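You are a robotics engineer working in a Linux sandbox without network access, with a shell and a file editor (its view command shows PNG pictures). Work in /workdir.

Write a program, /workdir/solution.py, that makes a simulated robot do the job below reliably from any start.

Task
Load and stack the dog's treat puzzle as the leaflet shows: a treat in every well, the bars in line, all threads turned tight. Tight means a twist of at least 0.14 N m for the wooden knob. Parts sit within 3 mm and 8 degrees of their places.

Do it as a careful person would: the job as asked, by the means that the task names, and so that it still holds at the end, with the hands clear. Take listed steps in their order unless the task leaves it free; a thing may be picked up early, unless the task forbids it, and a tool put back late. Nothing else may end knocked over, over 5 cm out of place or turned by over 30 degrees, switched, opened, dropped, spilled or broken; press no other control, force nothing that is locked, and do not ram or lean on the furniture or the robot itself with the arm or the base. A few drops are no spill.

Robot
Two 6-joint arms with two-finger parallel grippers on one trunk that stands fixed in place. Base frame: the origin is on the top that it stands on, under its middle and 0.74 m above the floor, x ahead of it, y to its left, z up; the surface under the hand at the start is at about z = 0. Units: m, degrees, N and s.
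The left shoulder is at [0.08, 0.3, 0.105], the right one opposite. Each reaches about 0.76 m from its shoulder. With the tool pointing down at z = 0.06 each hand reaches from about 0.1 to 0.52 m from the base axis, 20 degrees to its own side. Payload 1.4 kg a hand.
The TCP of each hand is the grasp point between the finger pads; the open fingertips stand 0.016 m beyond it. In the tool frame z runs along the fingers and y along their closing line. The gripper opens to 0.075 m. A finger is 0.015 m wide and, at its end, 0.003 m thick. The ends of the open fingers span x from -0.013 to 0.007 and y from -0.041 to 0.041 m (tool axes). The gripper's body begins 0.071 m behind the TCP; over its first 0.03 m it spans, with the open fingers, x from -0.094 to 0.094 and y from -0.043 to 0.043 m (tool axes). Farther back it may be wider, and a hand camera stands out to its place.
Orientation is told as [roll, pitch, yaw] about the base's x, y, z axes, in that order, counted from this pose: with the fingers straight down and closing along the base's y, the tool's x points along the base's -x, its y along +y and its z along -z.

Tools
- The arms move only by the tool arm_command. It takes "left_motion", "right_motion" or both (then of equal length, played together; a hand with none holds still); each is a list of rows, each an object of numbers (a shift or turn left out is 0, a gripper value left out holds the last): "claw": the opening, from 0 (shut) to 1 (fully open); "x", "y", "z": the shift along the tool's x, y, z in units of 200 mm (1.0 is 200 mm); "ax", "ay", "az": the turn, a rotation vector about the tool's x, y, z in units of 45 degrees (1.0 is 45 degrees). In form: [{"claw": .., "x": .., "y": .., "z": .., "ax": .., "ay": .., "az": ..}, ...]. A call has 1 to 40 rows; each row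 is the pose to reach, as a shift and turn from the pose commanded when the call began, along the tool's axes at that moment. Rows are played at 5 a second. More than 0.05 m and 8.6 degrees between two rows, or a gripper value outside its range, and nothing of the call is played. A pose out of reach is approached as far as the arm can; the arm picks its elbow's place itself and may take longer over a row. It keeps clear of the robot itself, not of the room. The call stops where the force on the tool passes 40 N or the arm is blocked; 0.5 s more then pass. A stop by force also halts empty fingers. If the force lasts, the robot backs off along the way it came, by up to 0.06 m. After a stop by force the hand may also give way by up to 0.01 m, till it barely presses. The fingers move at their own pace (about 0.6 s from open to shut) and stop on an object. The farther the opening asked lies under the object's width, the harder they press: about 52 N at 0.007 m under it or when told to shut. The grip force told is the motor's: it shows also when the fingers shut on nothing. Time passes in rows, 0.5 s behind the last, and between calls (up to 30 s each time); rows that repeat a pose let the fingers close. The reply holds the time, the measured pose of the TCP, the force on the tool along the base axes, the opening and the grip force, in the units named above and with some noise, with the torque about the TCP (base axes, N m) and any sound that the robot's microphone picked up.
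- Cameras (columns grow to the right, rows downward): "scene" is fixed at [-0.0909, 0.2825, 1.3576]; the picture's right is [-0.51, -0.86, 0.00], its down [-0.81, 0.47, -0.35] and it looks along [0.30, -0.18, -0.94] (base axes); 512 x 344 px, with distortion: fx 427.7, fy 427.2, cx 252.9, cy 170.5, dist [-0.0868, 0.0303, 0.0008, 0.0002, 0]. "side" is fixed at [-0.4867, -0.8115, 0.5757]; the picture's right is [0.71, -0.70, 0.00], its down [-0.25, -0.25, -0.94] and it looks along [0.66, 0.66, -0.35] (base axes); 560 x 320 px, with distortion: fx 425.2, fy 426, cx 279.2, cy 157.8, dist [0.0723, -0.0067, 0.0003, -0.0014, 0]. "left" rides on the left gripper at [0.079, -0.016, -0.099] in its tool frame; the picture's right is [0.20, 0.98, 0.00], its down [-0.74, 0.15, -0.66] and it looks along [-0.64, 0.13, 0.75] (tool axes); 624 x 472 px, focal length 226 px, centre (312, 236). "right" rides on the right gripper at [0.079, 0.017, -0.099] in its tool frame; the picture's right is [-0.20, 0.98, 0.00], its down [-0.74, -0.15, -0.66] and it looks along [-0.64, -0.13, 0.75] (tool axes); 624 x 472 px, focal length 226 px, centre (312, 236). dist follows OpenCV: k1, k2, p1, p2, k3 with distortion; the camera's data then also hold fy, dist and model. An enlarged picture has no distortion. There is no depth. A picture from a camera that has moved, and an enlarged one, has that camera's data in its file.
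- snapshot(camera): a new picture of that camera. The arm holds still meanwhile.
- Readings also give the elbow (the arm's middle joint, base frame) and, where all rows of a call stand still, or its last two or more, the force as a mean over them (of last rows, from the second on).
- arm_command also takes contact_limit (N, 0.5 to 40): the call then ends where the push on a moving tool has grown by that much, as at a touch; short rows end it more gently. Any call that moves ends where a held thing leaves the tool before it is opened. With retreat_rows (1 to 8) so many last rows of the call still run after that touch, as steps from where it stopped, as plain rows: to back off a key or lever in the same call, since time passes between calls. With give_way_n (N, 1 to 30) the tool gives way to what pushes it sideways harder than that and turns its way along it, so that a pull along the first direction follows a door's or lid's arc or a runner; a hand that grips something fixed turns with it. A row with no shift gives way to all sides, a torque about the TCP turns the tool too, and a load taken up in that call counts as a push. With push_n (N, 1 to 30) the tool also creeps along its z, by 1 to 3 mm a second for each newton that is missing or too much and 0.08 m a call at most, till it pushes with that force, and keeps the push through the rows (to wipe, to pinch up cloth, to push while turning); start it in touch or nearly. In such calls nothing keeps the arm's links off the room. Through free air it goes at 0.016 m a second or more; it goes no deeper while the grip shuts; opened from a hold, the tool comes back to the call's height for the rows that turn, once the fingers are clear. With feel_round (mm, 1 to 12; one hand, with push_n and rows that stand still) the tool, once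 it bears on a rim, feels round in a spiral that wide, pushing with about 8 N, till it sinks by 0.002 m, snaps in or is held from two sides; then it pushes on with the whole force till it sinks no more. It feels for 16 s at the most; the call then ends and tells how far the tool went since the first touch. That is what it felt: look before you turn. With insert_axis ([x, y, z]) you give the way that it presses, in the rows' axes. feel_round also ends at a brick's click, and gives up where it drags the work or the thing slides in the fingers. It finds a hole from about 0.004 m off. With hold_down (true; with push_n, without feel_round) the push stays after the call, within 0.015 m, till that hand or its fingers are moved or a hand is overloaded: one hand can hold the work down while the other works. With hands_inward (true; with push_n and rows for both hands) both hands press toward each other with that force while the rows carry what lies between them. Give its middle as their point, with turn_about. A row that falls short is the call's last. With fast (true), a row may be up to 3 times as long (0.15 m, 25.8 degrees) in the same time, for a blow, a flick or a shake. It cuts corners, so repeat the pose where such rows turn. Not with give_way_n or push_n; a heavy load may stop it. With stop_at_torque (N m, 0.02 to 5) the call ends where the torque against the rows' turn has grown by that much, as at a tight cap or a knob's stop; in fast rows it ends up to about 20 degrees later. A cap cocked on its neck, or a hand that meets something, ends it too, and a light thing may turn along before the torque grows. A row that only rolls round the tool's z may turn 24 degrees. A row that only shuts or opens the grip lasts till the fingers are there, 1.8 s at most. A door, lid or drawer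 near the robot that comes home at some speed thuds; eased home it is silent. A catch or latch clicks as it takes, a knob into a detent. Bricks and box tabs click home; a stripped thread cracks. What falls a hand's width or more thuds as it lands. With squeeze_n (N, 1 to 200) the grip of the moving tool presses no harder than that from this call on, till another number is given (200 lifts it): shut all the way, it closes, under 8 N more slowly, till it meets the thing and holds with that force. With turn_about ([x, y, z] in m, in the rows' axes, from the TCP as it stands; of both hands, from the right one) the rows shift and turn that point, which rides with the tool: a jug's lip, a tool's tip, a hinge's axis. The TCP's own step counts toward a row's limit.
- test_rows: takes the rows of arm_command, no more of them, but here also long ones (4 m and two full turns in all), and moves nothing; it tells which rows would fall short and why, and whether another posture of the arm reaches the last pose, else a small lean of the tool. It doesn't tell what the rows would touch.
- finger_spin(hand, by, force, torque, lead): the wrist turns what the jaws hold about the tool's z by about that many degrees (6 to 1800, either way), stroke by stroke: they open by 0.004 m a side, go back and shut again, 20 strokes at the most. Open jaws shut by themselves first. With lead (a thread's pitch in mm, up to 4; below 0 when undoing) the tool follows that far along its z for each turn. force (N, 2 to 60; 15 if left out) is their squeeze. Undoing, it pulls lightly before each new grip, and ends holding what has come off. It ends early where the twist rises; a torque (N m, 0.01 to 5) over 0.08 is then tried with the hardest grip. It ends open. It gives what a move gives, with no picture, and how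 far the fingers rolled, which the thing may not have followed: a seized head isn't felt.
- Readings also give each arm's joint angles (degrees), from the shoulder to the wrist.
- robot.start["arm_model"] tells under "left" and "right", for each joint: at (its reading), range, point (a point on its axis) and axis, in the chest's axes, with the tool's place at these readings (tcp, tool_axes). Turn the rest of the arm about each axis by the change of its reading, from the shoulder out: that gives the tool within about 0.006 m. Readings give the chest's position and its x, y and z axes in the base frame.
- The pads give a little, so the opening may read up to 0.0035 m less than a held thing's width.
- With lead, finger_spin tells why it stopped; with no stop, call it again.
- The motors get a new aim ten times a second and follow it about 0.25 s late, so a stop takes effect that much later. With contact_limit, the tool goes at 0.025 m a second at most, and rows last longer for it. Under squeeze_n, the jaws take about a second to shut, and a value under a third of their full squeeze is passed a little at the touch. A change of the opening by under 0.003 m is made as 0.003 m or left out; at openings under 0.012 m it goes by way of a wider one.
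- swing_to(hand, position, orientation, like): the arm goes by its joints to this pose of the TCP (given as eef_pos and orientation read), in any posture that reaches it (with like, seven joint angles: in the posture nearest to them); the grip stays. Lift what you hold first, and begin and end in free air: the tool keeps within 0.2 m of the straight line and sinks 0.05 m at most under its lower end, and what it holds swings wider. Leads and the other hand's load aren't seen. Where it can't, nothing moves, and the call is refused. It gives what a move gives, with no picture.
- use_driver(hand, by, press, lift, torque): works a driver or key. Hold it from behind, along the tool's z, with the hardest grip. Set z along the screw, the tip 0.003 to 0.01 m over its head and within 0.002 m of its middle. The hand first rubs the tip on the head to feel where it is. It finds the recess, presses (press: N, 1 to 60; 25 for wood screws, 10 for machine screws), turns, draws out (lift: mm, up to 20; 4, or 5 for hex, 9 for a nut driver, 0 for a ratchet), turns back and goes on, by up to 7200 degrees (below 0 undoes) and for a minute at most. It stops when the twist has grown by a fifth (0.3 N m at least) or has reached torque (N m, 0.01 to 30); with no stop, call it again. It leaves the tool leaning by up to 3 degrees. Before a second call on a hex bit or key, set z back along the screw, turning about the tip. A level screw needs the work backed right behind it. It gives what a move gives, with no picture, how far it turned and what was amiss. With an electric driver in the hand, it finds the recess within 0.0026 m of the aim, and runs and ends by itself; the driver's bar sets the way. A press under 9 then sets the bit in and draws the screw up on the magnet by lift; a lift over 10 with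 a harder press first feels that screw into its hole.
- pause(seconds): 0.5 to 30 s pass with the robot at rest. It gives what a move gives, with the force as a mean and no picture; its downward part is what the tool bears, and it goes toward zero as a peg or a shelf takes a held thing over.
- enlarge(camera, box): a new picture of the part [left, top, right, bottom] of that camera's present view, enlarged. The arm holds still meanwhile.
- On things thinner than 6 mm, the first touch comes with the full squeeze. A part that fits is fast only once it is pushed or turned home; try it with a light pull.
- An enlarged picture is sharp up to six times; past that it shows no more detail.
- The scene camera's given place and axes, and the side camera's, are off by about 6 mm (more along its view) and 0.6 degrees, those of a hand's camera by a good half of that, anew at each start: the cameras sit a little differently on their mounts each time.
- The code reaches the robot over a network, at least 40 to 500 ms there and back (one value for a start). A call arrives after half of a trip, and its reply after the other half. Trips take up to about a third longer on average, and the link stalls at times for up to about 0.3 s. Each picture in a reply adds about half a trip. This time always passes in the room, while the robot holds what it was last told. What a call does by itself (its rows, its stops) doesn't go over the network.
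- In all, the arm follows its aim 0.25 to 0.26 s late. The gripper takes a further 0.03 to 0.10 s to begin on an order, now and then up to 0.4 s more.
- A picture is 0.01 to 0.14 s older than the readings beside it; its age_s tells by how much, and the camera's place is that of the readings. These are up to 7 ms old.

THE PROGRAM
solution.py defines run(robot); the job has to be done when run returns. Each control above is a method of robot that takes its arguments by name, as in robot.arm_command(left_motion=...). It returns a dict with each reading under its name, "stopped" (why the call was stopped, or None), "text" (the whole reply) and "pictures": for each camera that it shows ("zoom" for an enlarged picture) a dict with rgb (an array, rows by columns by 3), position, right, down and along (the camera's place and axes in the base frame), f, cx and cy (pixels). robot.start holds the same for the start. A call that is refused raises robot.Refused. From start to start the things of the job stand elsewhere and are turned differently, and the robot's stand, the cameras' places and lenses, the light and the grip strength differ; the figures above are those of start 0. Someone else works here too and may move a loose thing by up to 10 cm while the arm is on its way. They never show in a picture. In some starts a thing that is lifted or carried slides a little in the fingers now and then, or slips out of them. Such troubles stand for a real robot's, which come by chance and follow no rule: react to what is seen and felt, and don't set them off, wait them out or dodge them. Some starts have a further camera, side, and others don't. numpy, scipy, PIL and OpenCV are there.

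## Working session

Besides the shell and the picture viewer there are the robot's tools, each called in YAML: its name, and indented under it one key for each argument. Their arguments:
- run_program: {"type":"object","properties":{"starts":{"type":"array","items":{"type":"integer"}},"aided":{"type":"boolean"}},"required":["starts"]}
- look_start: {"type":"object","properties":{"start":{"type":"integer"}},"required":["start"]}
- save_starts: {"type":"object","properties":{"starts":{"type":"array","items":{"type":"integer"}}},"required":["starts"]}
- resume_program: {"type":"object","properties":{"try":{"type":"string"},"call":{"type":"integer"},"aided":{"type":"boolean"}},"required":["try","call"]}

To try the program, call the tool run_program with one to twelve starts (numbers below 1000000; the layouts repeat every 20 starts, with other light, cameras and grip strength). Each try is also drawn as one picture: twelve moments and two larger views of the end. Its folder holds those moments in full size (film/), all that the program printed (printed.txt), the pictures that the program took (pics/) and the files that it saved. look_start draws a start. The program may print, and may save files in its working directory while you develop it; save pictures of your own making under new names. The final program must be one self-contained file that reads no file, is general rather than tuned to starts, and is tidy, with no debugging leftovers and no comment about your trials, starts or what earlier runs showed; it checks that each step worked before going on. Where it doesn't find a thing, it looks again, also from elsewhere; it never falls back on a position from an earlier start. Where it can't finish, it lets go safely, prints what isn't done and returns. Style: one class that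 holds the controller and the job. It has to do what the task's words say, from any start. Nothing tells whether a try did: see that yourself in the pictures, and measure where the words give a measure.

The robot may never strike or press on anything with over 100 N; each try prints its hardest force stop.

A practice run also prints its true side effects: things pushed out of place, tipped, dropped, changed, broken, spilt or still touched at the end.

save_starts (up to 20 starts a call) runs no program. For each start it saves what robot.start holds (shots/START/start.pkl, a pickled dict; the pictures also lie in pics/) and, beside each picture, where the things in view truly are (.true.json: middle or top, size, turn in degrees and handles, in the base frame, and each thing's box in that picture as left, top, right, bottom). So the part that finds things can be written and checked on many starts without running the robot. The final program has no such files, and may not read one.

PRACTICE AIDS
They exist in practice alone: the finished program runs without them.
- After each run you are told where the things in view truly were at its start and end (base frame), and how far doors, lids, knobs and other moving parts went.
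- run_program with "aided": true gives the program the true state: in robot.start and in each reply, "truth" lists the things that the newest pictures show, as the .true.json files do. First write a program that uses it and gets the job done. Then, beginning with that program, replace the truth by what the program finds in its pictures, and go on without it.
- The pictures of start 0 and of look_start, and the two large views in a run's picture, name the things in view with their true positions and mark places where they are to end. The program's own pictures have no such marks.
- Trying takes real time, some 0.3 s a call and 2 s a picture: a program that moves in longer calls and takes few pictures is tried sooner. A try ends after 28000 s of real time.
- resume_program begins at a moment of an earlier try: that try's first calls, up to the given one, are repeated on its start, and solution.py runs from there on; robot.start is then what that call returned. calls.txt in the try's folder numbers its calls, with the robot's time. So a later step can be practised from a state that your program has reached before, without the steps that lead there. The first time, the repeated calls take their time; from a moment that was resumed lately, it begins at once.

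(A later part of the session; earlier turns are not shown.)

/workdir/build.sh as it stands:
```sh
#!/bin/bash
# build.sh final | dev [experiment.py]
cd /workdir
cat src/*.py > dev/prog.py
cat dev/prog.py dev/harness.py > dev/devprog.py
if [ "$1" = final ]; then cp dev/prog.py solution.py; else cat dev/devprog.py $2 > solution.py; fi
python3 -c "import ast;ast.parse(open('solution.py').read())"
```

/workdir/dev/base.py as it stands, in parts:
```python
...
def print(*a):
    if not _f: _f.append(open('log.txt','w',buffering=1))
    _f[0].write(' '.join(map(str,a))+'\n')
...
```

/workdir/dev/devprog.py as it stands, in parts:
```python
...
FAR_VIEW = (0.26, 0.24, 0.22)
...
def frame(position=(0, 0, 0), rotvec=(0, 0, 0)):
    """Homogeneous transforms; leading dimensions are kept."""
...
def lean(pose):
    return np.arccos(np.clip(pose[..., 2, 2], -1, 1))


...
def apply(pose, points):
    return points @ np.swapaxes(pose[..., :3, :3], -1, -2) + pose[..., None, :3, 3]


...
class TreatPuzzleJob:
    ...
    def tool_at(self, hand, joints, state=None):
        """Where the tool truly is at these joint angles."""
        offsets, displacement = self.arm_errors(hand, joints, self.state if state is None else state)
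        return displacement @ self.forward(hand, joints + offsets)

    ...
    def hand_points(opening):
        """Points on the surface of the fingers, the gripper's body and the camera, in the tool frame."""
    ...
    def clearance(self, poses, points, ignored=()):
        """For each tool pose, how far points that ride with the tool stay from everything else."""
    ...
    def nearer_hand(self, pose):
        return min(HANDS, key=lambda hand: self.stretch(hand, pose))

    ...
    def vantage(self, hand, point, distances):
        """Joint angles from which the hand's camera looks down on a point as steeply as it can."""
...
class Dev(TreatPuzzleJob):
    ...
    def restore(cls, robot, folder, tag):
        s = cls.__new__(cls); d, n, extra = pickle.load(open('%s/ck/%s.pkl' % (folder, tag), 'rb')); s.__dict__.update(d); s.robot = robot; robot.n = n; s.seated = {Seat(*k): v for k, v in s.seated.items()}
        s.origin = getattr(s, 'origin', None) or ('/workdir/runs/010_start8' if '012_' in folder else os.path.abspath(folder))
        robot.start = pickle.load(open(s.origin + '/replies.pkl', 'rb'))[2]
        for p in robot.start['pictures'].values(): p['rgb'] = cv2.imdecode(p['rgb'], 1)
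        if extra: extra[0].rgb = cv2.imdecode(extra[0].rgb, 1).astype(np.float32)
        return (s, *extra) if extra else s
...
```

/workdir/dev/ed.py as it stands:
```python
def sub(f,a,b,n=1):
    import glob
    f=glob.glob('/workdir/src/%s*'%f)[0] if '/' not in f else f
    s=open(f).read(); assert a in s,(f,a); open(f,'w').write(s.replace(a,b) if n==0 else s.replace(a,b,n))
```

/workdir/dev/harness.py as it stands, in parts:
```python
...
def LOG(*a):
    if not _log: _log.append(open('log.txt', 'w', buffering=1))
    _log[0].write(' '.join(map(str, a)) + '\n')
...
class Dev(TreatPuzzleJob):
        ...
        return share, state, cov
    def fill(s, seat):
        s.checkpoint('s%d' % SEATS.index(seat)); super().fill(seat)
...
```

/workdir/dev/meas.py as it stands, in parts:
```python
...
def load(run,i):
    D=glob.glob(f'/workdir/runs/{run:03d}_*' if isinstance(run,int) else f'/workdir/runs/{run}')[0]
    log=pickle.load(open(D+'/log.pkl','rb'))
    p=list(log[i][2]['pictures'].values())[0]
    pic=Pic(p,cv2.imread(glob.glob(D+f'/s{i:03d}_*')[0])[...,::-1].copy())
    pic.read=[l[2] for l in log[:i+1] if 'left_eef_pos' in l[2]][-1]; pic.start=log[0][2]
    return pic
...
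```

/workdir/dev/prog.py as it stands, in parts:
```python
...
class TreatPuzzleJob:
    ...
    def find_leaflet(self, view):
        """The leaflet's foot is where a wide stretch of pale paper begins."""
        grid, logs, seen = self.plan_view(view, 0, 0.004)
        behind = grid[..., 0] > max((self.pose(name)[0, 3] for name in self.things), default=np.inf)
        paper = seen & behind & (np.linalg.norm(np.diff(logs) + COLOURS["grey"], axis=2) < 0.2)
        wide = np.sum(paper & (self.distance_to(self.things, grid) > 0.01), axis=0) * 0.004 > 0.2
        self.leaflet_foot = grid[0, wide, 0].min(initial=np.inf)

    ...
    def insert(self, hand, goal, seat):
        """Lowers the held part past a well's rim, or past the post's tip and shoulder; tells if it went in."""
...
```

```bash
cd /workdir; W=130 ./L 026_17 "^(=|>)|see .*(red bar|knob)" 1 70
```

```text
> let_go @ 205 t 397.2
> pick red bar @ 205 t 397.2
> approach red bar @ 205 t 397.2
 see 208 l red bar 99 q=0.96 [243.1 280.7 4.1] [0. 90.2] moved [0.6 0.4 0.3] vs truth [-1.9 0.7 0.1] yaw 0.2 tilt 0
> take red bar @ 208 t 410.9
> place left @ 212 t 418.1
 see 214 l red bar 85 q=0.92 [276.8 31.2 108.3] [0.7 -178.6] moved [0.3 -0.1 0.7] vs truth [-0.2 -0.8 0.3] yaw 0.4 tilt 1
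> inspect left red bar @ 221 t 434.6
 see 223 l red bar 132 q=0.93 [279.1 -28.6 71.7] [0.5 -178.4] moved [-0.6 -0.4 -0.3] vs truth [-0.9 -0.7 -0.3] yaw 0.6 tilt 0
> straighten red bar @ 223 t 437.8
> approach red bar @ 223 t 437.8
 see 226 r red bar 96 q=0.80 [278.7 -27.7 71.6] [0.5 -178.7] moved [-0.3 0.6 -0.2] vs truth [-1.3 0.2 -0.4] yaw 0.3 tilt 0
> take red bar @ 226 t 450.6
> inspect right red bar @ 233 t 462.4
 see 235 r red bar 117 q=0.92 [279.6 -27.4 71.6] [0.3 168.5] moved [0.3 0.8 -0.4] vs truth [-0.4 0.7 -0.4] yaw 0.5 tilt 0
= seated red bar [0.3 -0.2 1.1] @ 235
> pick knob @ 235 t 465.8
> approach knob @ 235 t 465.8
 see 237 r knob 72 q=0.86 [405.5 -260.4 3.8] [0. 23.9] moved [-0.7 -1.6 -0.7] vs truth [-0.5 -1.4 -0.2] yaw -70.1 tilt 0
> take knob @ 237 t 469.5
> place right @ 241 t 477.6
 see 243 r knob 47 q=0.95 [307.1 -52.7 107.5] [1.6 47.2] moved [0.6 0.4 -2. ] vs truth [-0.6 -0.4 -2.5] yaw -70.8 tilt 0
 see 244 r red bar 110 q=0.83 [278.5 -28.2 71.5] [0.5 168.5] moved [0. 0.2 -0.1] vs truth [-1.5 -0.1 -0.5] yaw 0.5 tilt 0
= touch 1.7 [-0.2 -0.1 1.4]
> inspect right knob @ 251 t 495.8
 see 253 r knob 71 q=0.76 [279.9 -28.3 93.8] [0.1 47.2] moved [-0.1 -0.3 -0.1] vs truth [-0.1 -0.3 -0.2] yaw -70.8 tilt 0
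= seated knob [0.3 7.9 0.3] @ 253
 see 255 r knob 71 q=0.71 [279.3 -28.7 93.6] [0.1 46.6] moved [0.3 0.1 -0.1] vs truth [-0.7 -0.7 -0.4] yaw -71.4 tilt 0
= twist 0.37 tilt 0 right
> straighten red bar @ 313 t 777.8
> approach red bar @ 313 t 777.8
 see 315 r red bar 79 q=0.84 [280.9 -28.6 71.4] [0.4 168.6] moved [2.1 -0.5 -0.5] vs truth [0.9 -0.5 -0.6] yaw 0.6 tilt 0
> take red bar @ 315 t 781.2
 see 323 r knob 71 q=0.81 [279.3 -28.6 85.4] [0.1 167.4] moved [0.5 0.1 -4.4] vs truth [-0.7 -0.6 -1.6] yaw 49.4 tilt 0
 see 323 r red bar 107 q=0.96 [278.1 -28.5 71.5] [0.5 156.9] moved [-1. -0.2 -0.1] vs truth [-0.9 -0.4 -0.5] yaw -0.1 tilt 0
= TROUBLE the red bar has turned out of line @ 323 ['finish']
> let_go @ 323 t 796.0
> survey @ 323 t 796.0
> inspect right red bar @ 328 t 802.8
 see 330 r red bar 106 q=0.96 [278.3 -28.2 71.5] [0.6 157.1] moved [0.8 0. -0.1] vs truth [-0.7 -0.1 -0.5] yaw 0.1 tilt 0
> straighten red bar @ 330 t 810.1
> approach red bar @ 330 t 810.1
 see 333 l red bar 84 q=0.92 [278.3 -28.4 71.5] [0.6 157. ] moved [0.8 0.1 0.4] vs truth [-0.7 -0.3 -0.5] yaw 0.0 tilt 0
> take red bar @ 333 t 823.1
> inspect left red bar @ 339 t 833.6
 see 341 l red bar 89 q=0.96 [278.5 -29.7 71.6] [0.5 167. ] moved [-0.3 0.1 -0.6] vs truth [-1.6 -0.8 -0.4] yaw 1.0 tilt 0
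= seated red bar [0.6 -0.2 0.4] @ 341
 see 344 r knob 71 q=0.79 [279.3 -28.3 85.4] [0.2 167.3] moved [0.4 0.4 -0. ] vs truth [-0.7 -0.3 -1.6] yaw 49.3 tilt 0
= twist 0.39 tilt 0 right
 see 361 r knob 71 q=0.79 [279.3 -28.6 86.2] [0.1 167.3] moved [0.4 0.1 -3.5] vs truth [-0.7 -0.6 -0.8] yaw 49.3 tilt 0
 see 361 r red bar 117 q=0.98 [278.6 -28.8 71.4] [0.4 166.6] moved [-0.2 0.3 -0.2] vs truth [-1.5 0.2 -0.6] yaw 0.6 tilt 0
= knob [0.2 0.1]
> let_go @ 361 t 881.8
```

```bash
cd /workdir && ./build.sh final && grep -c "" solution.py && grep -n "truth\|open(\|pickle" solution.py; awk 'length>120{print FNR": "length}' solution.py; cp solution.py dev/final_027.py
```

```text
1431
```

run_program:
  starts: [101,102,103,105,107,108,109,111,112,114,115,118]

```text
start 101: the program ran to its end; ended at 737 s after 275 calls; force stops 0; side effects: none; picture: runs/027_start101/film.png
truly, at the start (base frame, m): treat puzzle base middle [0.302, -0.051, 0.049], turned -12.0 degrees; beige dog treat middle [0.418, -0.221, 0.011], turned -57.0 degrees; beige dog treat middle [0.367, -0.266, 0.011], turned 132.0 degrees; blue treat bar middle [0.38, 0.28, 0.015], turned -90.0 degrees; brown dog treat middle [0.391, -0.397, 0.007], turned 67.0 degrees; brown dog treat middle [0.356, -0.345, 0.011], turned 169.0 degrees; yellow treat bar middle [0.465, 0.28, 0.015], turned -90.0 degrees; green dog treat middle [0.311, -0.197, 0.011], turned 142.0 degrees; green dog treat middle [0.318, -0.394, 0.007], turned 3.0 degrees; red cover bar middle [0.295, 0.28, 0.011], turned -90.0 degrees; wooden knob middle [0.452, -0.275, 0.02], turned 90.0 degrees; puzzle parts tray middle [0.38, 0.28, 0.007], turned -90.0 degrees; dog treat tray middle [0.37, -0.275, 0.007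], turned -90.0 degrees; leaflet middle [0.635, 0.04, 0.133], turned -92.0 degrees
truly, at the end (base frame, m): treat puzzle base middle [0.302, -0.051, 0.049], turned -13.0 degrees; beige dog treat middle [0.368, -0.065, 0.018], turned -12.0 degrees; beige dog treat middle [0.236, -0.037, 0.018], turned 168.0 degrees; blue treat bar middle [0.302, -0.051, 0.039], turned -13.0 degrees; brown dog treat middle [0.368, -0.066, 0.04], turned -12.0 degrees; brown dog treat middle [0.236, -0.037, 0.04], turned 168.0 degrees; yellow treat bar middle [0.302, -0.052, 0.061], turned -13.0 degrees; green dog treat middle [0.236, -0.037, 0.062], turned 168.0 degrees; green dog treat middle [0.368, -0.067, 0.062], turned -12.0 degrees; red cover bar middle [0.302, -0.052, 0.079], turned -12.0 degrees; wooden knob middle [0.302, -0.051, 0.103], turned 142.0 degrees; puzzle parts tray middle [0.38, 0.28, 0.007], turned -90.0 degrees
The puzzle is loaded, in line and tight.

start 102: the program ran to its end; ended at 769 s after 294 calls; force stops 0; side effects: none; picture: runs/027_start102/film.png
truly, at the start (base frame, m): treat puzzle base middle [0.268, 0.031, 0.049], turned 18.0 degrees; beige dog treat middle [0.409, -0.313, 0.011], turned -71.0 degrees; beige dog treat middle [0.259, -0.286, 0.011], turned -93.0 degrees; blue treat bar middle [0.33, 0.33, 0.015], turned -90.0 degrees; brown dog treat middle [0.262, -0.223, 0.011], turned 125.0 degrees; brown dog treat middle [0.311, -0.288, 0.011], turned -84.0 degrees; yellow treat bar middle [0.415, 0.33, 0.015], turned -90.0 degrees; green dog treat middle [0.242, -0.106, 0.007], turned 149.0 degrees; green dog treat middle [0.363, -0.29, 0.011], turned -75.0 degrees; red cover bar middle [0.245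, 0.33, 0.011], turned -90.0 degrees; wooden knob middle [0.413, -0.234, 0.02], turned 92.0 degrees; puzzle parts tray middle [0.33, 0.33, 0.007], turned -90.0 degrees; dog treat tray middle [0.331, -0.237, 0.007], turned -88.0 degrees; leaflet middle [0.58, 0.04, 0.133], turned -90.0 degrees
truly, at the end (base frame, m): treat puzzle base middle [0.268, 0.031, 0.049], turned 18.0 degrees; beige dog treat middle [0.333, 0.051, 0.018], turned 17.0 degrees; beige dog treat middle [0.202, 0.01, 0.018], turned -162.0 degrees; blue treat bar middle [0.268, 0.031, 0.039], turned -163.0 degrees; brown dog treat middle [0.332, 0.051, 0.04], turned -162.0 degrees; brown dog treat middle [0.202, 0.011, 0.04], turned 18.0 degrees; yellow treat bar middle [0.268, 0.031, 0.061], turned -162.0 degrees; green dog treat middle [0.331, 0.052, 0.062], turned 20.0 degrees; red cover bar middle [0.267, 0.031, 0.079], turned -163.0 degrees; wooden knob middle [0.268, 0.031, 0.103], turned 115.0 degrees; puzzle parts tray middle [0.33, 0.33, 0.007], turned -90.0 degrees; dog treat tray middle [0.331, -0.237, 0.007], turned -88.0 degrees
Setback: the knob isn't where it should be
The puzzle is loaded, in line and tight.

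start 103: the program ran to its end; ended at 540 s after 264 calls; force stops 0; side effects: none; picture: runs/027_start103/film.png
truly, at the start (base frame, m): treat puzzle base middle [0.313, 0.054, 0.049], turned 167.0 degrees; beige dog treat middle [0.411, -0.101, 0.011], turned 75.0 degrees; beige dog treat middle [0.344, -0.214, 0.011], turned -138.0 degrees; blue treat bar middle [0.38, 0.38, 0.015], turned -90.0 degrees; brown dog treat middle [0.296, -0.125, 0.011], turned -86.0 degrees; brown dog treat middle [0.289, -0.293, 0.007], turned 172.0 degrees; yellow treat bar middle [0.465, 0.38, 0.015], turned -90.0 degrees; green dog treat middle [0.348, -0.129, 0.011], turned -95.0 degrees; green dog treat middle [0.444, -0.26, 0.011], turned -176.0 degrees; red cover bar middle [0.295, 0.38, 0.011], turned -90.0 degrees; wooden knob middle [0.452, -0.175, 0.02], turned 90.0 degrees; puzzle parts tray middle [0.38, 0.38, 0.007], turned -90.0 degrees; dog treat tray middle [0.37, -0.175, 0.007], turned -90.0 degrees; leaflet middle [0.636, 0.026, 0.133], turned -91.0 degrees
truly, at the end (base frame, m): treat puzzle base middle [0.313, 0.054, 0.049], turned 167.0 degrees; beige dog treat middle [0.247, 0.069, 0.018], turned -12.0 degrees; beige dog treat middle [0.2, -0.081, 0.01], turned -100.0 degrees; blue treat bar middle [0.38, 0.38, 0.015], turned -90.0 degrees; brown dog treat middle [0.296, -0.125, 0.011], turned -86.0 degrees; brown dog treat middle [0.289, -0.293, 0.007], turned 172.0 degrees; yellow treat bar middle [0.465, 0.38, 0.015], turned -90.0 degrees; green dog treat middle [0.349, -0.127, 0.011], turned -97.0 degrees; green dog treat middle [0.444, -0.26, 0.011], turned -176.0 degrees; red cover bar middle [0.295, 0.38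, 0.011], turned -90.0 degrees; wooden knob middle [0.452, -0.175, 0.02], turned 90.0 degrees; puzzle parts tray middle [0.38, 0.38, 0.007], turned -90.0 degrees
Setback: the right arm was stopped on its way (stopped in row 7 (right hand): the held thing left the tool; the commanded pose is now the measured one)
Setback: the beige treat 1 isn't where it should be
Setback: the beige treat 1 isn't where it should be
Setback: the beige treat 1 isn't where it should be
Setback: the beige treat 1 isn't where it should be
Setback: the beige treat can't be found
Setback: the beige treat can't be found
Not done: placing a beige treat, placing a blue bar, placing a brown treat, placing a brown treat, placing a yellow bar, placing a green treat, placing a green treat, placing a red bar, placing a knob, tightening the knob.

start 105: the program ran to its end; ended at 826 s after 339 calls; force stops 0; side effects: none; picture: runs/027_start105/film.png
truly, at the start (base frame, m): treat puzzle base middle [0.324, 0.09, 0.049], turned -24.0 degrees; beige dog treat middle [0.382, -0.107, 0.011], turned 12.0 degrees; beige dog treat middle [0.236, -0.233, 0.011], turned 155.0 degrees; blue treat bar middle [0.33, 0.38, 0.015], turned -90.0 degrees; brown dog treat middle [0.327, -0.242, 0.011], turned -159.0 degrees; brown dog treat middle [0.302, -0.167, 0.011], turned 81.0 degrees; yellow treat bar middle [0.415, 0.38, 0.015], turned -90.0 degrees; green dog treat middle [0.319, -0.076, 0.011], turned -164.0 degrees; green dog treat middle [0.259, -0.145, 0.011], turned -7.0 degrees; red cover bar middle [0.245, 0.38, 0.011], turned -90.0 degrees; wooden knob middle [0.398, -0.166, 0.02], turned 85.0 degrees; puzzle parts tray middle [0.33, 0.38, 0.007], turned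 -90.0 degrees; dog treat tray middle [0.316, -0.159, 0.007], turned -95.0 degrees; leaflet middle [0.58, 0.09, 0.133], turned -90.0 degrees
truly, at the end (base frame, m): treat puzzle base middle [0.324, 0.09, 0.049], turned -24.0 degrees; beige dog treat middle [0.263, 0.119, 0.018], turned -24.0 degrees; beige dog treat middle [0.386, 0.063, 0.018], turned 156.0 degrees; blue treat bar middle [0.324, 0.09, 0.039], turned 156.0 degrees; brown dog treat middle [0.262, 0.118, 0.04], turned 155.0 degrees; brown dog treat middle [0.385, 0.062, 0.04], turned -24.0 degrees; yellow treat bar middle [0.324, 0.09, 0.061], turned 156.0 degrees; green dog treat middle [0.263, 0.117, 0.062], turned -25.0 degrees; green dog treat middle [0.386, 0.062, 0.062], turned -24.0 degrees; red cover bar middle [0.324, 0.09, 0.079], turned 156.0 degrees; wooden knob middle [0.324, 0.09, 0.103], turned 123.0 degrees; puzzle parts tray middle [0.33, 0.38, 0.007], turned -90.0 degrees
The puzzle is loaded, in line and tight.

start 107: the program ran to its end; ended at 801 s after 315 calls; force stops 0; side effects: none; picture: runs/027_start107/film.png
truly, at the start (base frame, m): treat puzzle base middle [0.317, 0.083, 0.049], turned 58.0 degrees; beige dog treat middle [0.356, -0.179, 0.011], turned 95.0 degrees; beige dog treat middle [0.255, -0.256, 0.011], turned 53.0 degrees; blue treat bar middle [0.33, 0.38, 0.015], turned -90.0 degrees; brown dog treat middle [0.238, -0.159, 0.011], turned -105.0 degrees; brown dog treat middle [0.277, -0.17, 0.011], turned 88.0 degrees; yellow treat bar middle [0.415, 0.38, 0.015], turned -90.0 degrees; green dog treat middle [0.314, -0.12, 0.011], turned 81.0 degrees; green dog treat middle [0.364, -0.266, 0.011], turned -30.0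 degrees; red cover bar middle [0.245, 0.38, 0.011], turned -90.0 degrees; wooden knob middle [0.399, -0.191, 0.02], turned 88.0 degrees; puzzle parts tray middle [0.33, 0.38, 0.007], turned -90.0 degrees; dog treat tray middle [0.317, -0.188, 0.007], turned -92.0 degrees; leaflet middle [0.582, 0.068, 0.133], turned -90.0 degrees; lemon bar middle [0.545, -0.375, -0.179], turned -92.0 degrees; cooling tray middle [0.545, -0.33, -0.188], turned -90.0 degrees
truly, at the end (base frame, m): treat puzzle base middle [0.317, 0.083, 0.049], turned 58.0 degrees; beige dog treat middle [0.281, 0.026, 0.018], turned 59.0 degrees; beige dog treat middle [0.352, 0.14, 0.018], turned 59.0 degrees; blue treat bar middle [0.317, 0.084, 0.039], turned 59.0 degrees; brown dog treat middle [0.281, 0.026, 0.04], turned -121.0 degrees; brown dog treat middle [0.352, 0.141, 0.04], turned -121.0 degrees; yellow treat bar middle [0.316, 0.083, 0.061], turned 58.0 degrees; green dog treat middle [0.281, 0.025, 0.062], turned 59.0 degrees; green dog treat middle [0.351, 0.14, 0.062], turned 59.0 degrees; red cover bar middle [0.316, 0.083, 0.079], turned 58.0 degrees; wooden knob middle [0.317, 0.083, 0.103], turned 140.0 degrees; puzzle parts tray middle [0.33, 0.38, 0.007], turned -90.0 degrees
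Setback: the left arm was stopped (stopped in row 5 (left hand): the held thing left the tool; the commanded pose is now the measured one)
Setback: the yellow bar isn't where it should be
The puzzle is loaded, in line and tight.

start 108: the program ran to its end; ended at 838 s after 309 calls; force stops 0; side effects: none; picture: runs/027_start108/film.png
truly, at the start (base frame, m): treat puzzle base middle [0.227, 0.084, 0.049], turned -1.0 degrees; beige dog treat middle [0.343, -0.171, 0.011], turned -122.0 degrees; beige dog treat middle [0.305, -0.343, 0.007], turned 146.0 degrees; blue treat bar middle [0.28, 0.33, 0.015], turned -90.0 degrees; brown dog treat middle [0.3, -0.241, 0.011], turned 88.0 degrees; brown dog treat middle [0.245, -0.248, 0.011], turned 16.0 degrees; yellow treat bar middle [0.365, 0.33, 0.015], turned -90.0 degrees; green dog treat middle [0.248, -0.179, 0.011], turned -95.0 degrees; green dog treat middle [0.194, -0.245, 0.011], turned -60.0 degrees; red cover bar middle [0.195, 0.33, 0.011], turned -90.0 degrees; wooden knob middle [0.352, -0.225, 0.02], turned 90.0 degrees; puzzle parts tray middle [0.28, 0.33, 0.007], turned -90.0 degrees; dog treat tray middle [0.27, -0.225, 0.007], turned -90.0 degrees; leaflet middle [0.541, 0.034, 0.133], turned -90.0 degrees; ice pop stand middle [0.495, 0.48, -0.171], turned -90.0 degrees
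truly, at the end (base frame, m): treat puzzle base middle [0.226, 0.084, 0.049], turned -1.0 degrees; beige dog treat middle [0.158, 0.084, 0.018], turned 179.0 degrees; blue treat bar middle [0.226, 0.084, 0.039], turned 179.0 degrees; brown dog treat middle [0.294, 0.082, 0.04], turned -1.0 degrees; brown dog treat middle [0.157, 0.085, 0.04], turned -1.0 degrees; yellow treat bar middle [0.226, 0.085, 0.061], turned 179.0 degrees; green dog treat middle [0.293, 0.084, 0.062], turned 180.0 degrees; green dog treat middle [0.158, 0.085, 0.062], turned 0.0 degrees; red cover bar middle [0.226, 0.084, 0.079], turned 179.0 degrees; wooden knob middle [0.226, 0.084, 0.103], turned 142.0 degrees; puzzle parts tray middle [0.28, 0.33, 0.007], turned -90.0 degrees; dog treat tray middle [0.27, -0.225, 0.007], turned -90.0 degrees
The puzzle is loaded, in line and tight.

start 109: the program ran to its end; ended at 942 s after 314 calls; force stops 0; side effects: none; picture: runs/027_start109/film.png
truly, at the start (base frame, m): treat puzzle base middle [0.249, 0.122, 0.049], turned -165.0 degrees; beige dog treat middle [0.3, -0.121, 0.011], turned -77.0 degrees; beige dog treat middle [0.196, -0.221, 0.011], turned -95.0 degrees; blue treat bar middle [0.28, 0.38, 0.015], turned -90.0 degrees; brown dog treat middle [0.208, -0.17, 0.011], turned 85.0 degrees; brown dog treat middle [0.275, -0.2, 0.011], turned -128.0 degrees; yellow treat bar middle [0.365, 0.38, 0.015], turned -90.0 degrees; green dog treat middle [0.252, -0.055, 0.007], turned 89.0 degrees; green dog treat middle [0.275, -0.293, 0.007], turned 161.0 degrees; red cover bar middle [0.195, 0.38, 0.011], turned -90.0 degrees; wooden knob middle [0.352, -0.175, 0.02], turned 90.0 degrees; puzzle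 parts tray middle [0.28, 0.38, 0.007], turned -90.0 degrees; dog treat tray middle [0.27, -0.175, 0.007], turned -90.0 degrees; leaflet middle [0.531, 0.096, 0.133], turned -91.0 degrees
truly, at the end (base frame, m): treat puzzle base middle [0.249, 0.122, 0.049], turned -165.0 degrees; beige dog treat middle [0.314, 0.139, 0.018], turned 16.0 degrees; beige dog treat middle [0.184, 0.105, 0.018], turned -164.0 degrees; blue treat bar middle [0.248, 0.122, 0.039], turned -165.0 degrees; brown dog treat middle [0.313, 0.139, 0.04], turned -165.0 degrees; brown dog treat middle [0.182, 0.104, 0.04], turned -165.0 degrees; yellow treat bar middle [0.248, 0.122, 0.061], turned -165.0 degrees; green dog treat middle [0.313, 0.14, 0.062], turned -165.0 degrees; green dog treat middle [0.183, 0.105, 0.062], turned 13.0 degrees; red cover bar middle [0.248, 0.122, 0.079], turned -165.0 degrees; wooden knob middle [0.249, 0.122, 0.103], turned 150.0 degrees; puzzle parts tray middle [0.28, 0.38, 0.007], turned -90.0 degrees; dog treat tray middle [0.271, -0.175, 0.007], turned -90.0 degrees
The puzzle is loaded, in line and tight.

start 111: the program ran to its end; ended at 905 s after 328 calls; force stops 0; side effects: none; picture: runs/027_start111/film.png
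truly, at the start (base frame, m): treat puzzle base middle [0.351, 0.076, 0.049], turned -20.0 degrees; beige dog treat middle [0.436, -0.17, 0.011], turned 73.0 degrees; beige dog treat middle [0.393, -0.199, 0.011], turned 75.0 degrees; blue treat bar middle [0.38, 0.33, 0.015], turned -90.0 degrees; brown dog treat middle [0.401, -0.273, 0.011], turned -163.0 degrees; brown dog treat middle [0.326, -0.235, 0.011], turned -162.0 degrees; yellow treat bar middle [0.465, 0.33, 0.015], turned -90.0 degrees; green dog treat middle [0.365, -0.343, 0.007], turned -49.0 degrees; green dog treat middle [0.347, -0.148, 0.011], turned 104.0 degrees; red cover bar middle [0.295, 0.33, 0.011], turned -90.0 degrees; wooden knob middle [0.452, -0.225, 0.02], turned 90.0 degrees; puzzle parts tray middle [0.38, 0.33, 0.007], turned -90.0 degrees; dog treat tray middle [0.37, -0.225, 0.007], turned -90.0 degrees; leaflet middle [0.636, 0.035, 0.133], turned -91.0 degrees
truly, at the end (base frame, m): treat puzzle base middle [0.351, 0.076, 0.049], turned -20.0 degrees; beige dog treat middle [0.287, 0.1, 0.018], turned -20.0 degrees; beige dog treat middle [0.414, 0.053, 0.018], turned -19.0 degrees; blue treat bar middle [0.351, 0.077, 0.039], turned 160.0 degrees; brown dog treat middle [0.287, 0.1, 0.04], turned 160.0 degrees; brown dog treat middle [0.413, 0.054, 0.04], turned 160.0 degrees; yellow treat bar middle [0.351, 0.077, 0.061], turned 160.0 degrees; green dog treat middle [0.287, 0.1, 0.062], turned -20.0 degrees; green dog treat middle [0.416, 0.055, 0.062], turned 160.0 degrees; red cover bar middle [0.351, 0.077, 0.079], turned 160.0 degrees; wooden knob middle [0.351, 0.076, 0.103], turned 114.0 degrees; puzzle parts tray middle [0.38, 0.33, 0.007], turned -90.0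 degrees
The puzzle is loaded, in line and tight.

start 112: the program ran to its end; ended at 835 s after 271 calls; force stops 0; side effects: none; picture: runs/027_start112/film.png
truly, at the start (base frame, m): treat puzzle base middle [0.299, -0.03, 0.049], turned 29.0 degrees; beige dog treat middle [0.406, -0.252, 0.011], turned -71.0 degrees; beige dog treat middle [0.305, -0.373, 0.011], turned -4.0 degrees; blue treat bar middle [0.38, 0.23, 0.015], turned -90.0 degrees; brown dog treat middle [0.318, -0.321, 0.011], turned 31.0 degrees; brown dog treat middle [0.297, -0.264, 0.011], turned -168.0 degrees; yellow treat bar middle [0.465, 0.23, 0.015], turned -90.0 degrees; green dog treat middle [0.337, -0.441, 0.007], turned 33.0 degrees; green dog treat middle [0.391, -0.38, 0.011], turned -178.0 degrees; red cover bar middle [0.295, 0.23, 0.011], turned -90.0 degrees; wooden knob middle [0.464, -0.3, 0.02], turned 96.0 degrees; dog treat tray middle [0.382, -0.309, 0.007], turned -84.0 degrees; puzzle parts tray middle [0.38, 0.23, 0.007], turned -90.0 degrees; leaflet middle [0.639, -0.051, 0.133], turned -91.0 degrees
truly, at the end (base frame, m): treat puzzle base middle [0.299, -0.03, 0.049], turned 29.0 degrees; beige dog treat middle [0.239, -0.063, 0.018], turned 29.0 degrees; beige dog treat middle [0.358, 0.001, 0.018], turned 29.0 degrees; blue treat bar middle [0.299, -0.029, 0.039], turned 29.0 degrees; brown dog treat middle [0.359, 0.003, 0.04], turned 29.0 degrees; brown dog treat middle [0.239, -0.063, 0.04], turned -151.0 degrees; yellow treat bar middle [0.299, -0.029, 0.061], turned 29.0 degrees; green dog treat middle [0.358, 0.003, 0.062], turned 29.0 degrees; green dog treat middle [0.239, -0.062, 0.062], turned -151.0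 degrees; red cover bar middle [0.298, -0.031, 0.079], turned 29.0 degrees; wooden knob middle [0.299, -0.03, 0.103], turned 161.0 degrees; dog treat tray middle [0.382, -0.309, 0.007], turned -84.0 degrees; puzzle parts tray middle [0.38, 0.23, 0.007], turned -90.0 degrees
The puzzle is loaded, in line and tight.

start 114: the program ran to its end; ended at 774 s after 308 calls; force stops 0; side effects: none; picture: runs/027_start114/film.png
truly, at the start (base frame, m): treat puzzle base middle [0.326, -0.008, 0.049], turned 68.0 degrees; beige dog treat middle [0.403, -0.251, 0.011], turned 0.0 degrees; beige dog treat middle [0.276, -0.359, 0.011], turned 4.0 degrees; blue treat bar middle [0.38, 0.28, 0.015], turned -90.0 degrees; brown dog treat middle [0.37, -0.202, 0.011], turned 134.0 degrees; brown dog treat middle [0.387, -0.346, 0.011], turned -168.0 degrees; yellow treat bar middle [0.465, 0.28, 0.015], turned -90.0 degrees; green dog treat middle [0.303, -0.278, 0.011], turned 129.0 degrees; green dog treat middle [0.281, -0.205, 0.011], turned 163.0 degrees; red cover bar middle [0.295, 0.28, 0.011], turned -90.0 degrees; wooden knob middle [0.452, -0.275, 0.02], turned 90.0 degrees; puzzle parts tray middle [0.38, 0.28, 0.007], turned -90.0 degrees; dog treat tray middle [0.37, -0.275, 0.007], turned -90.0 degrees; leaflet middle [0.63, -0.01, 0.133], turned -90.0 degrees
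truly, at the end (base frame, m): treat puzzle base middle [0.326, -0.008, 0.049], turned 68.0 degrees; beige dog treat middle [0.35, 0.055, 0.018], turned 69.0 degrees; beige dog treat middle [0.301, -0.071, 0.018], turned 69.0 degrees; blue treat bar middle [0.326, -0.008, 0.039], turned -112.0 degrees; brown dog treat middle [0.301, -0.072, 0.04], turned -111.0 degrees; brown dog treat middle [0.351, 0.055, 0.04], turned -111.0 degrees; yellow treat bar middle [0.325, -0.009, 0.061], turned -112.0 degrees; green dog treat middle [0.3, -0.072, 0.062], turned -111.0 degrees; green dog treat middle [0.35, 0.054, 0.062], turned -111.0 degrees; red cover bar middle [0.326, -0.008, 0.079], turned -112.0 degrees; wooden knob middle [0.326, -0.008, 0.103], turned 130.0 degrees; dog treat tray middle [0.37, -0.275, 0.007], turned -90.0 degrees; puzzle parts tray middle [0.38, 0.28, 0.007], turned -90.0 degrees
Setback: the knob isn't where it should be
The puzzle is loaded, in line and tight.

start 115: the program ran to its end; ended at 913 s after 340 calls; force stops 0; side effects: none; picture: runs/027_start115/film.png
truly, at the start (base frame, m): treat puzzle base middle [0.28, 0.112, 0.049], turned 36.0 degrees; beige dog treat middle [0.386, -0.103, 0.011], turned -146.0 degrees; beige dog treat middle [0.234, -0.198, 0.011], turned 104.0 degrees; blue treat bar middle [0.33, 0.38, 0.015], turned -90.0 degrees; brown dog treat middle [0.276, -0.133, 0.011], turned -110.0 degrees; brown dog treat middle [0.346, -0.254, 0.011], turned 83.0 degrees; yellow treat bar middle [0.415, 0.38, 0.015], turned -90.0 degrees; green dog treat middle [0.336, -0.144, 0.011], turned -63.0 degrees; green dog treat middle [0.279, -0.293, 0.007], turned -148.0 degrees; red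 cover bar middle [0.245, 0.38, 0.011], turned -90.0 degrees; wooden knob middle [0.402, -0.175, 0.02], turned 90.0 degrees; puzzle parts tray middle [0.33, 0.38, 0.007], turned -90.0 degrees; dog treat tray middle [0.32, -0.175, 0.007], turned -90.0 degrees; leaflet middle [0.584, 0.091, 0.133], turned -90.0 degrees
truly, at the end (base frame, m): treat puzzle base middle [0.28, 0.112, 0.049], turned 36.0 degrees; beige dog treat middle [0.224, 0.072, 0.018], turned -141.0 degrees; beige dog treat middle [0.334, 0.151, 0.018], turned -144.0 degrees; blue treat bar middle [0.279, 0.111, 0.039], turned -145.0 degrees; brown dog treat middle [0.335, 0.152, 0.04], turned 35.0 degrees; brown dog treat middle [0.223, 0.072, 0.04], turned 36.0 degrees; yellow treat bar middle [0.279, 0.111, 0.061], turned -145.0 degrees; green dog treat middle [0.334, 0.151, 0.062], turned 35.0 degrees; green dog treat middle [0.223, 0.072, 0.062], turned -144.0 degrees; red cover bar middle [0.28, 0.112, 0.079], turned -144.0 degrees; wooden knob middle [0.28, 0.112, 0.103], turned 137.0 degrees; puzzle parts tray middle [0.33, 0.38, 0.007], turned -90.0 degrees
Setback: the left arm was stopped on its way (stopped in row 20 (left hand): the held thing left the tool; the commanded pose is now the measured one)
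Setback: the left arm was stopped (stopped in row 6 (left hand): the held thing left the tool; the commanded pose is now the measured one)
The puzzle is loaded, in line and tight.

start 118: the program ran to its end; ended at 839 s after 348 calls; force stops 0; side effects: none; picture: runs/027_start118/film.png
truly, at the start (base frame, m): treat puzzle base middle [0.314, 0.055, 0.049], turned 174.0 degrees; beige dog treat middle [0.398, -0.13, 0.011], turned -75.0 degrees; beige dog treat middle [0.298, -0.233, 0.011], turned -93.0 degrees; blue treat bar middle [0.38, 0.33, 0.015], turned -90.0 degrees; brown dog treat middle [0.337, -0.19, 0.011], turned -176.0 degrees; brown dog treat middle [0.388, -0.188, 0.011], turned -4.0 degrees; yellow treat bar middle [0.465, 0.33, 0.015], turned -90.0 degrees; green dog treat middle [0.346, -0.14, 0.011], turned -93.0 degrees; green dog treat middle [0.434, -0.248, 0.011], turned 166.0 degrees; red cover bar middle [0.295, 0.33, 0.011], turned -90.0 degrees; wooden knob middle [0.452, -0.182, 0.02], turned 92.0 degrees; puzzle parts tray middle [0.38, 0.33, 0.007], turned -90.0 degrees; dog treat tray middle [0.37, -0.185, 0.007], turned -88.0 degrees; leaflet middle [0.629, 0.062, 0.133], turned -90.0 degrees
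truly, at the end (base frame, m): treat puzzle base middle [0.313, 0.055, 0.049], turned 174.0 degrees; beige dog treat middle [0.382, 0.048, 0.018], turned 175.0 degrees; beige dog treat middle [0.245, 0.062, 0.018], turned 176.0 degrees; blue treat bar middle [0.313, 0.055, 0.039], turned 174.0 degrees; brown dog treat middle [0.381, 0.046, 0.04], turned 177.0 degrees; brown dog treat middle [0.245, 0.062, 0.04], turned -7.0 degrees; yellow treat bar middle [0.313, 0.055, 0.061], turned 174.0 degrees; green dog treat middle [0.246, 0.062, 0.062], turned 173.0 degrees; green dog treat middle [0.38, 0.047, 0.062], turned 178.0 degrees; red cover bar middle [0.313, 0.055, 0.079], turned 174.0 degrees; wooden knob middle [0.313, 0.055, 0.103], turned 113.0 degrees; puzzle parts tray middle [0.38, 0.33, 0.007], turned -90.0 degrees
Setback: the left arm was stopped on its way (stopped in row 6 (left hand): the held thing left the tool; the commanded pose is now the measured one)
The puzzle is loaded, in line and tight.
```

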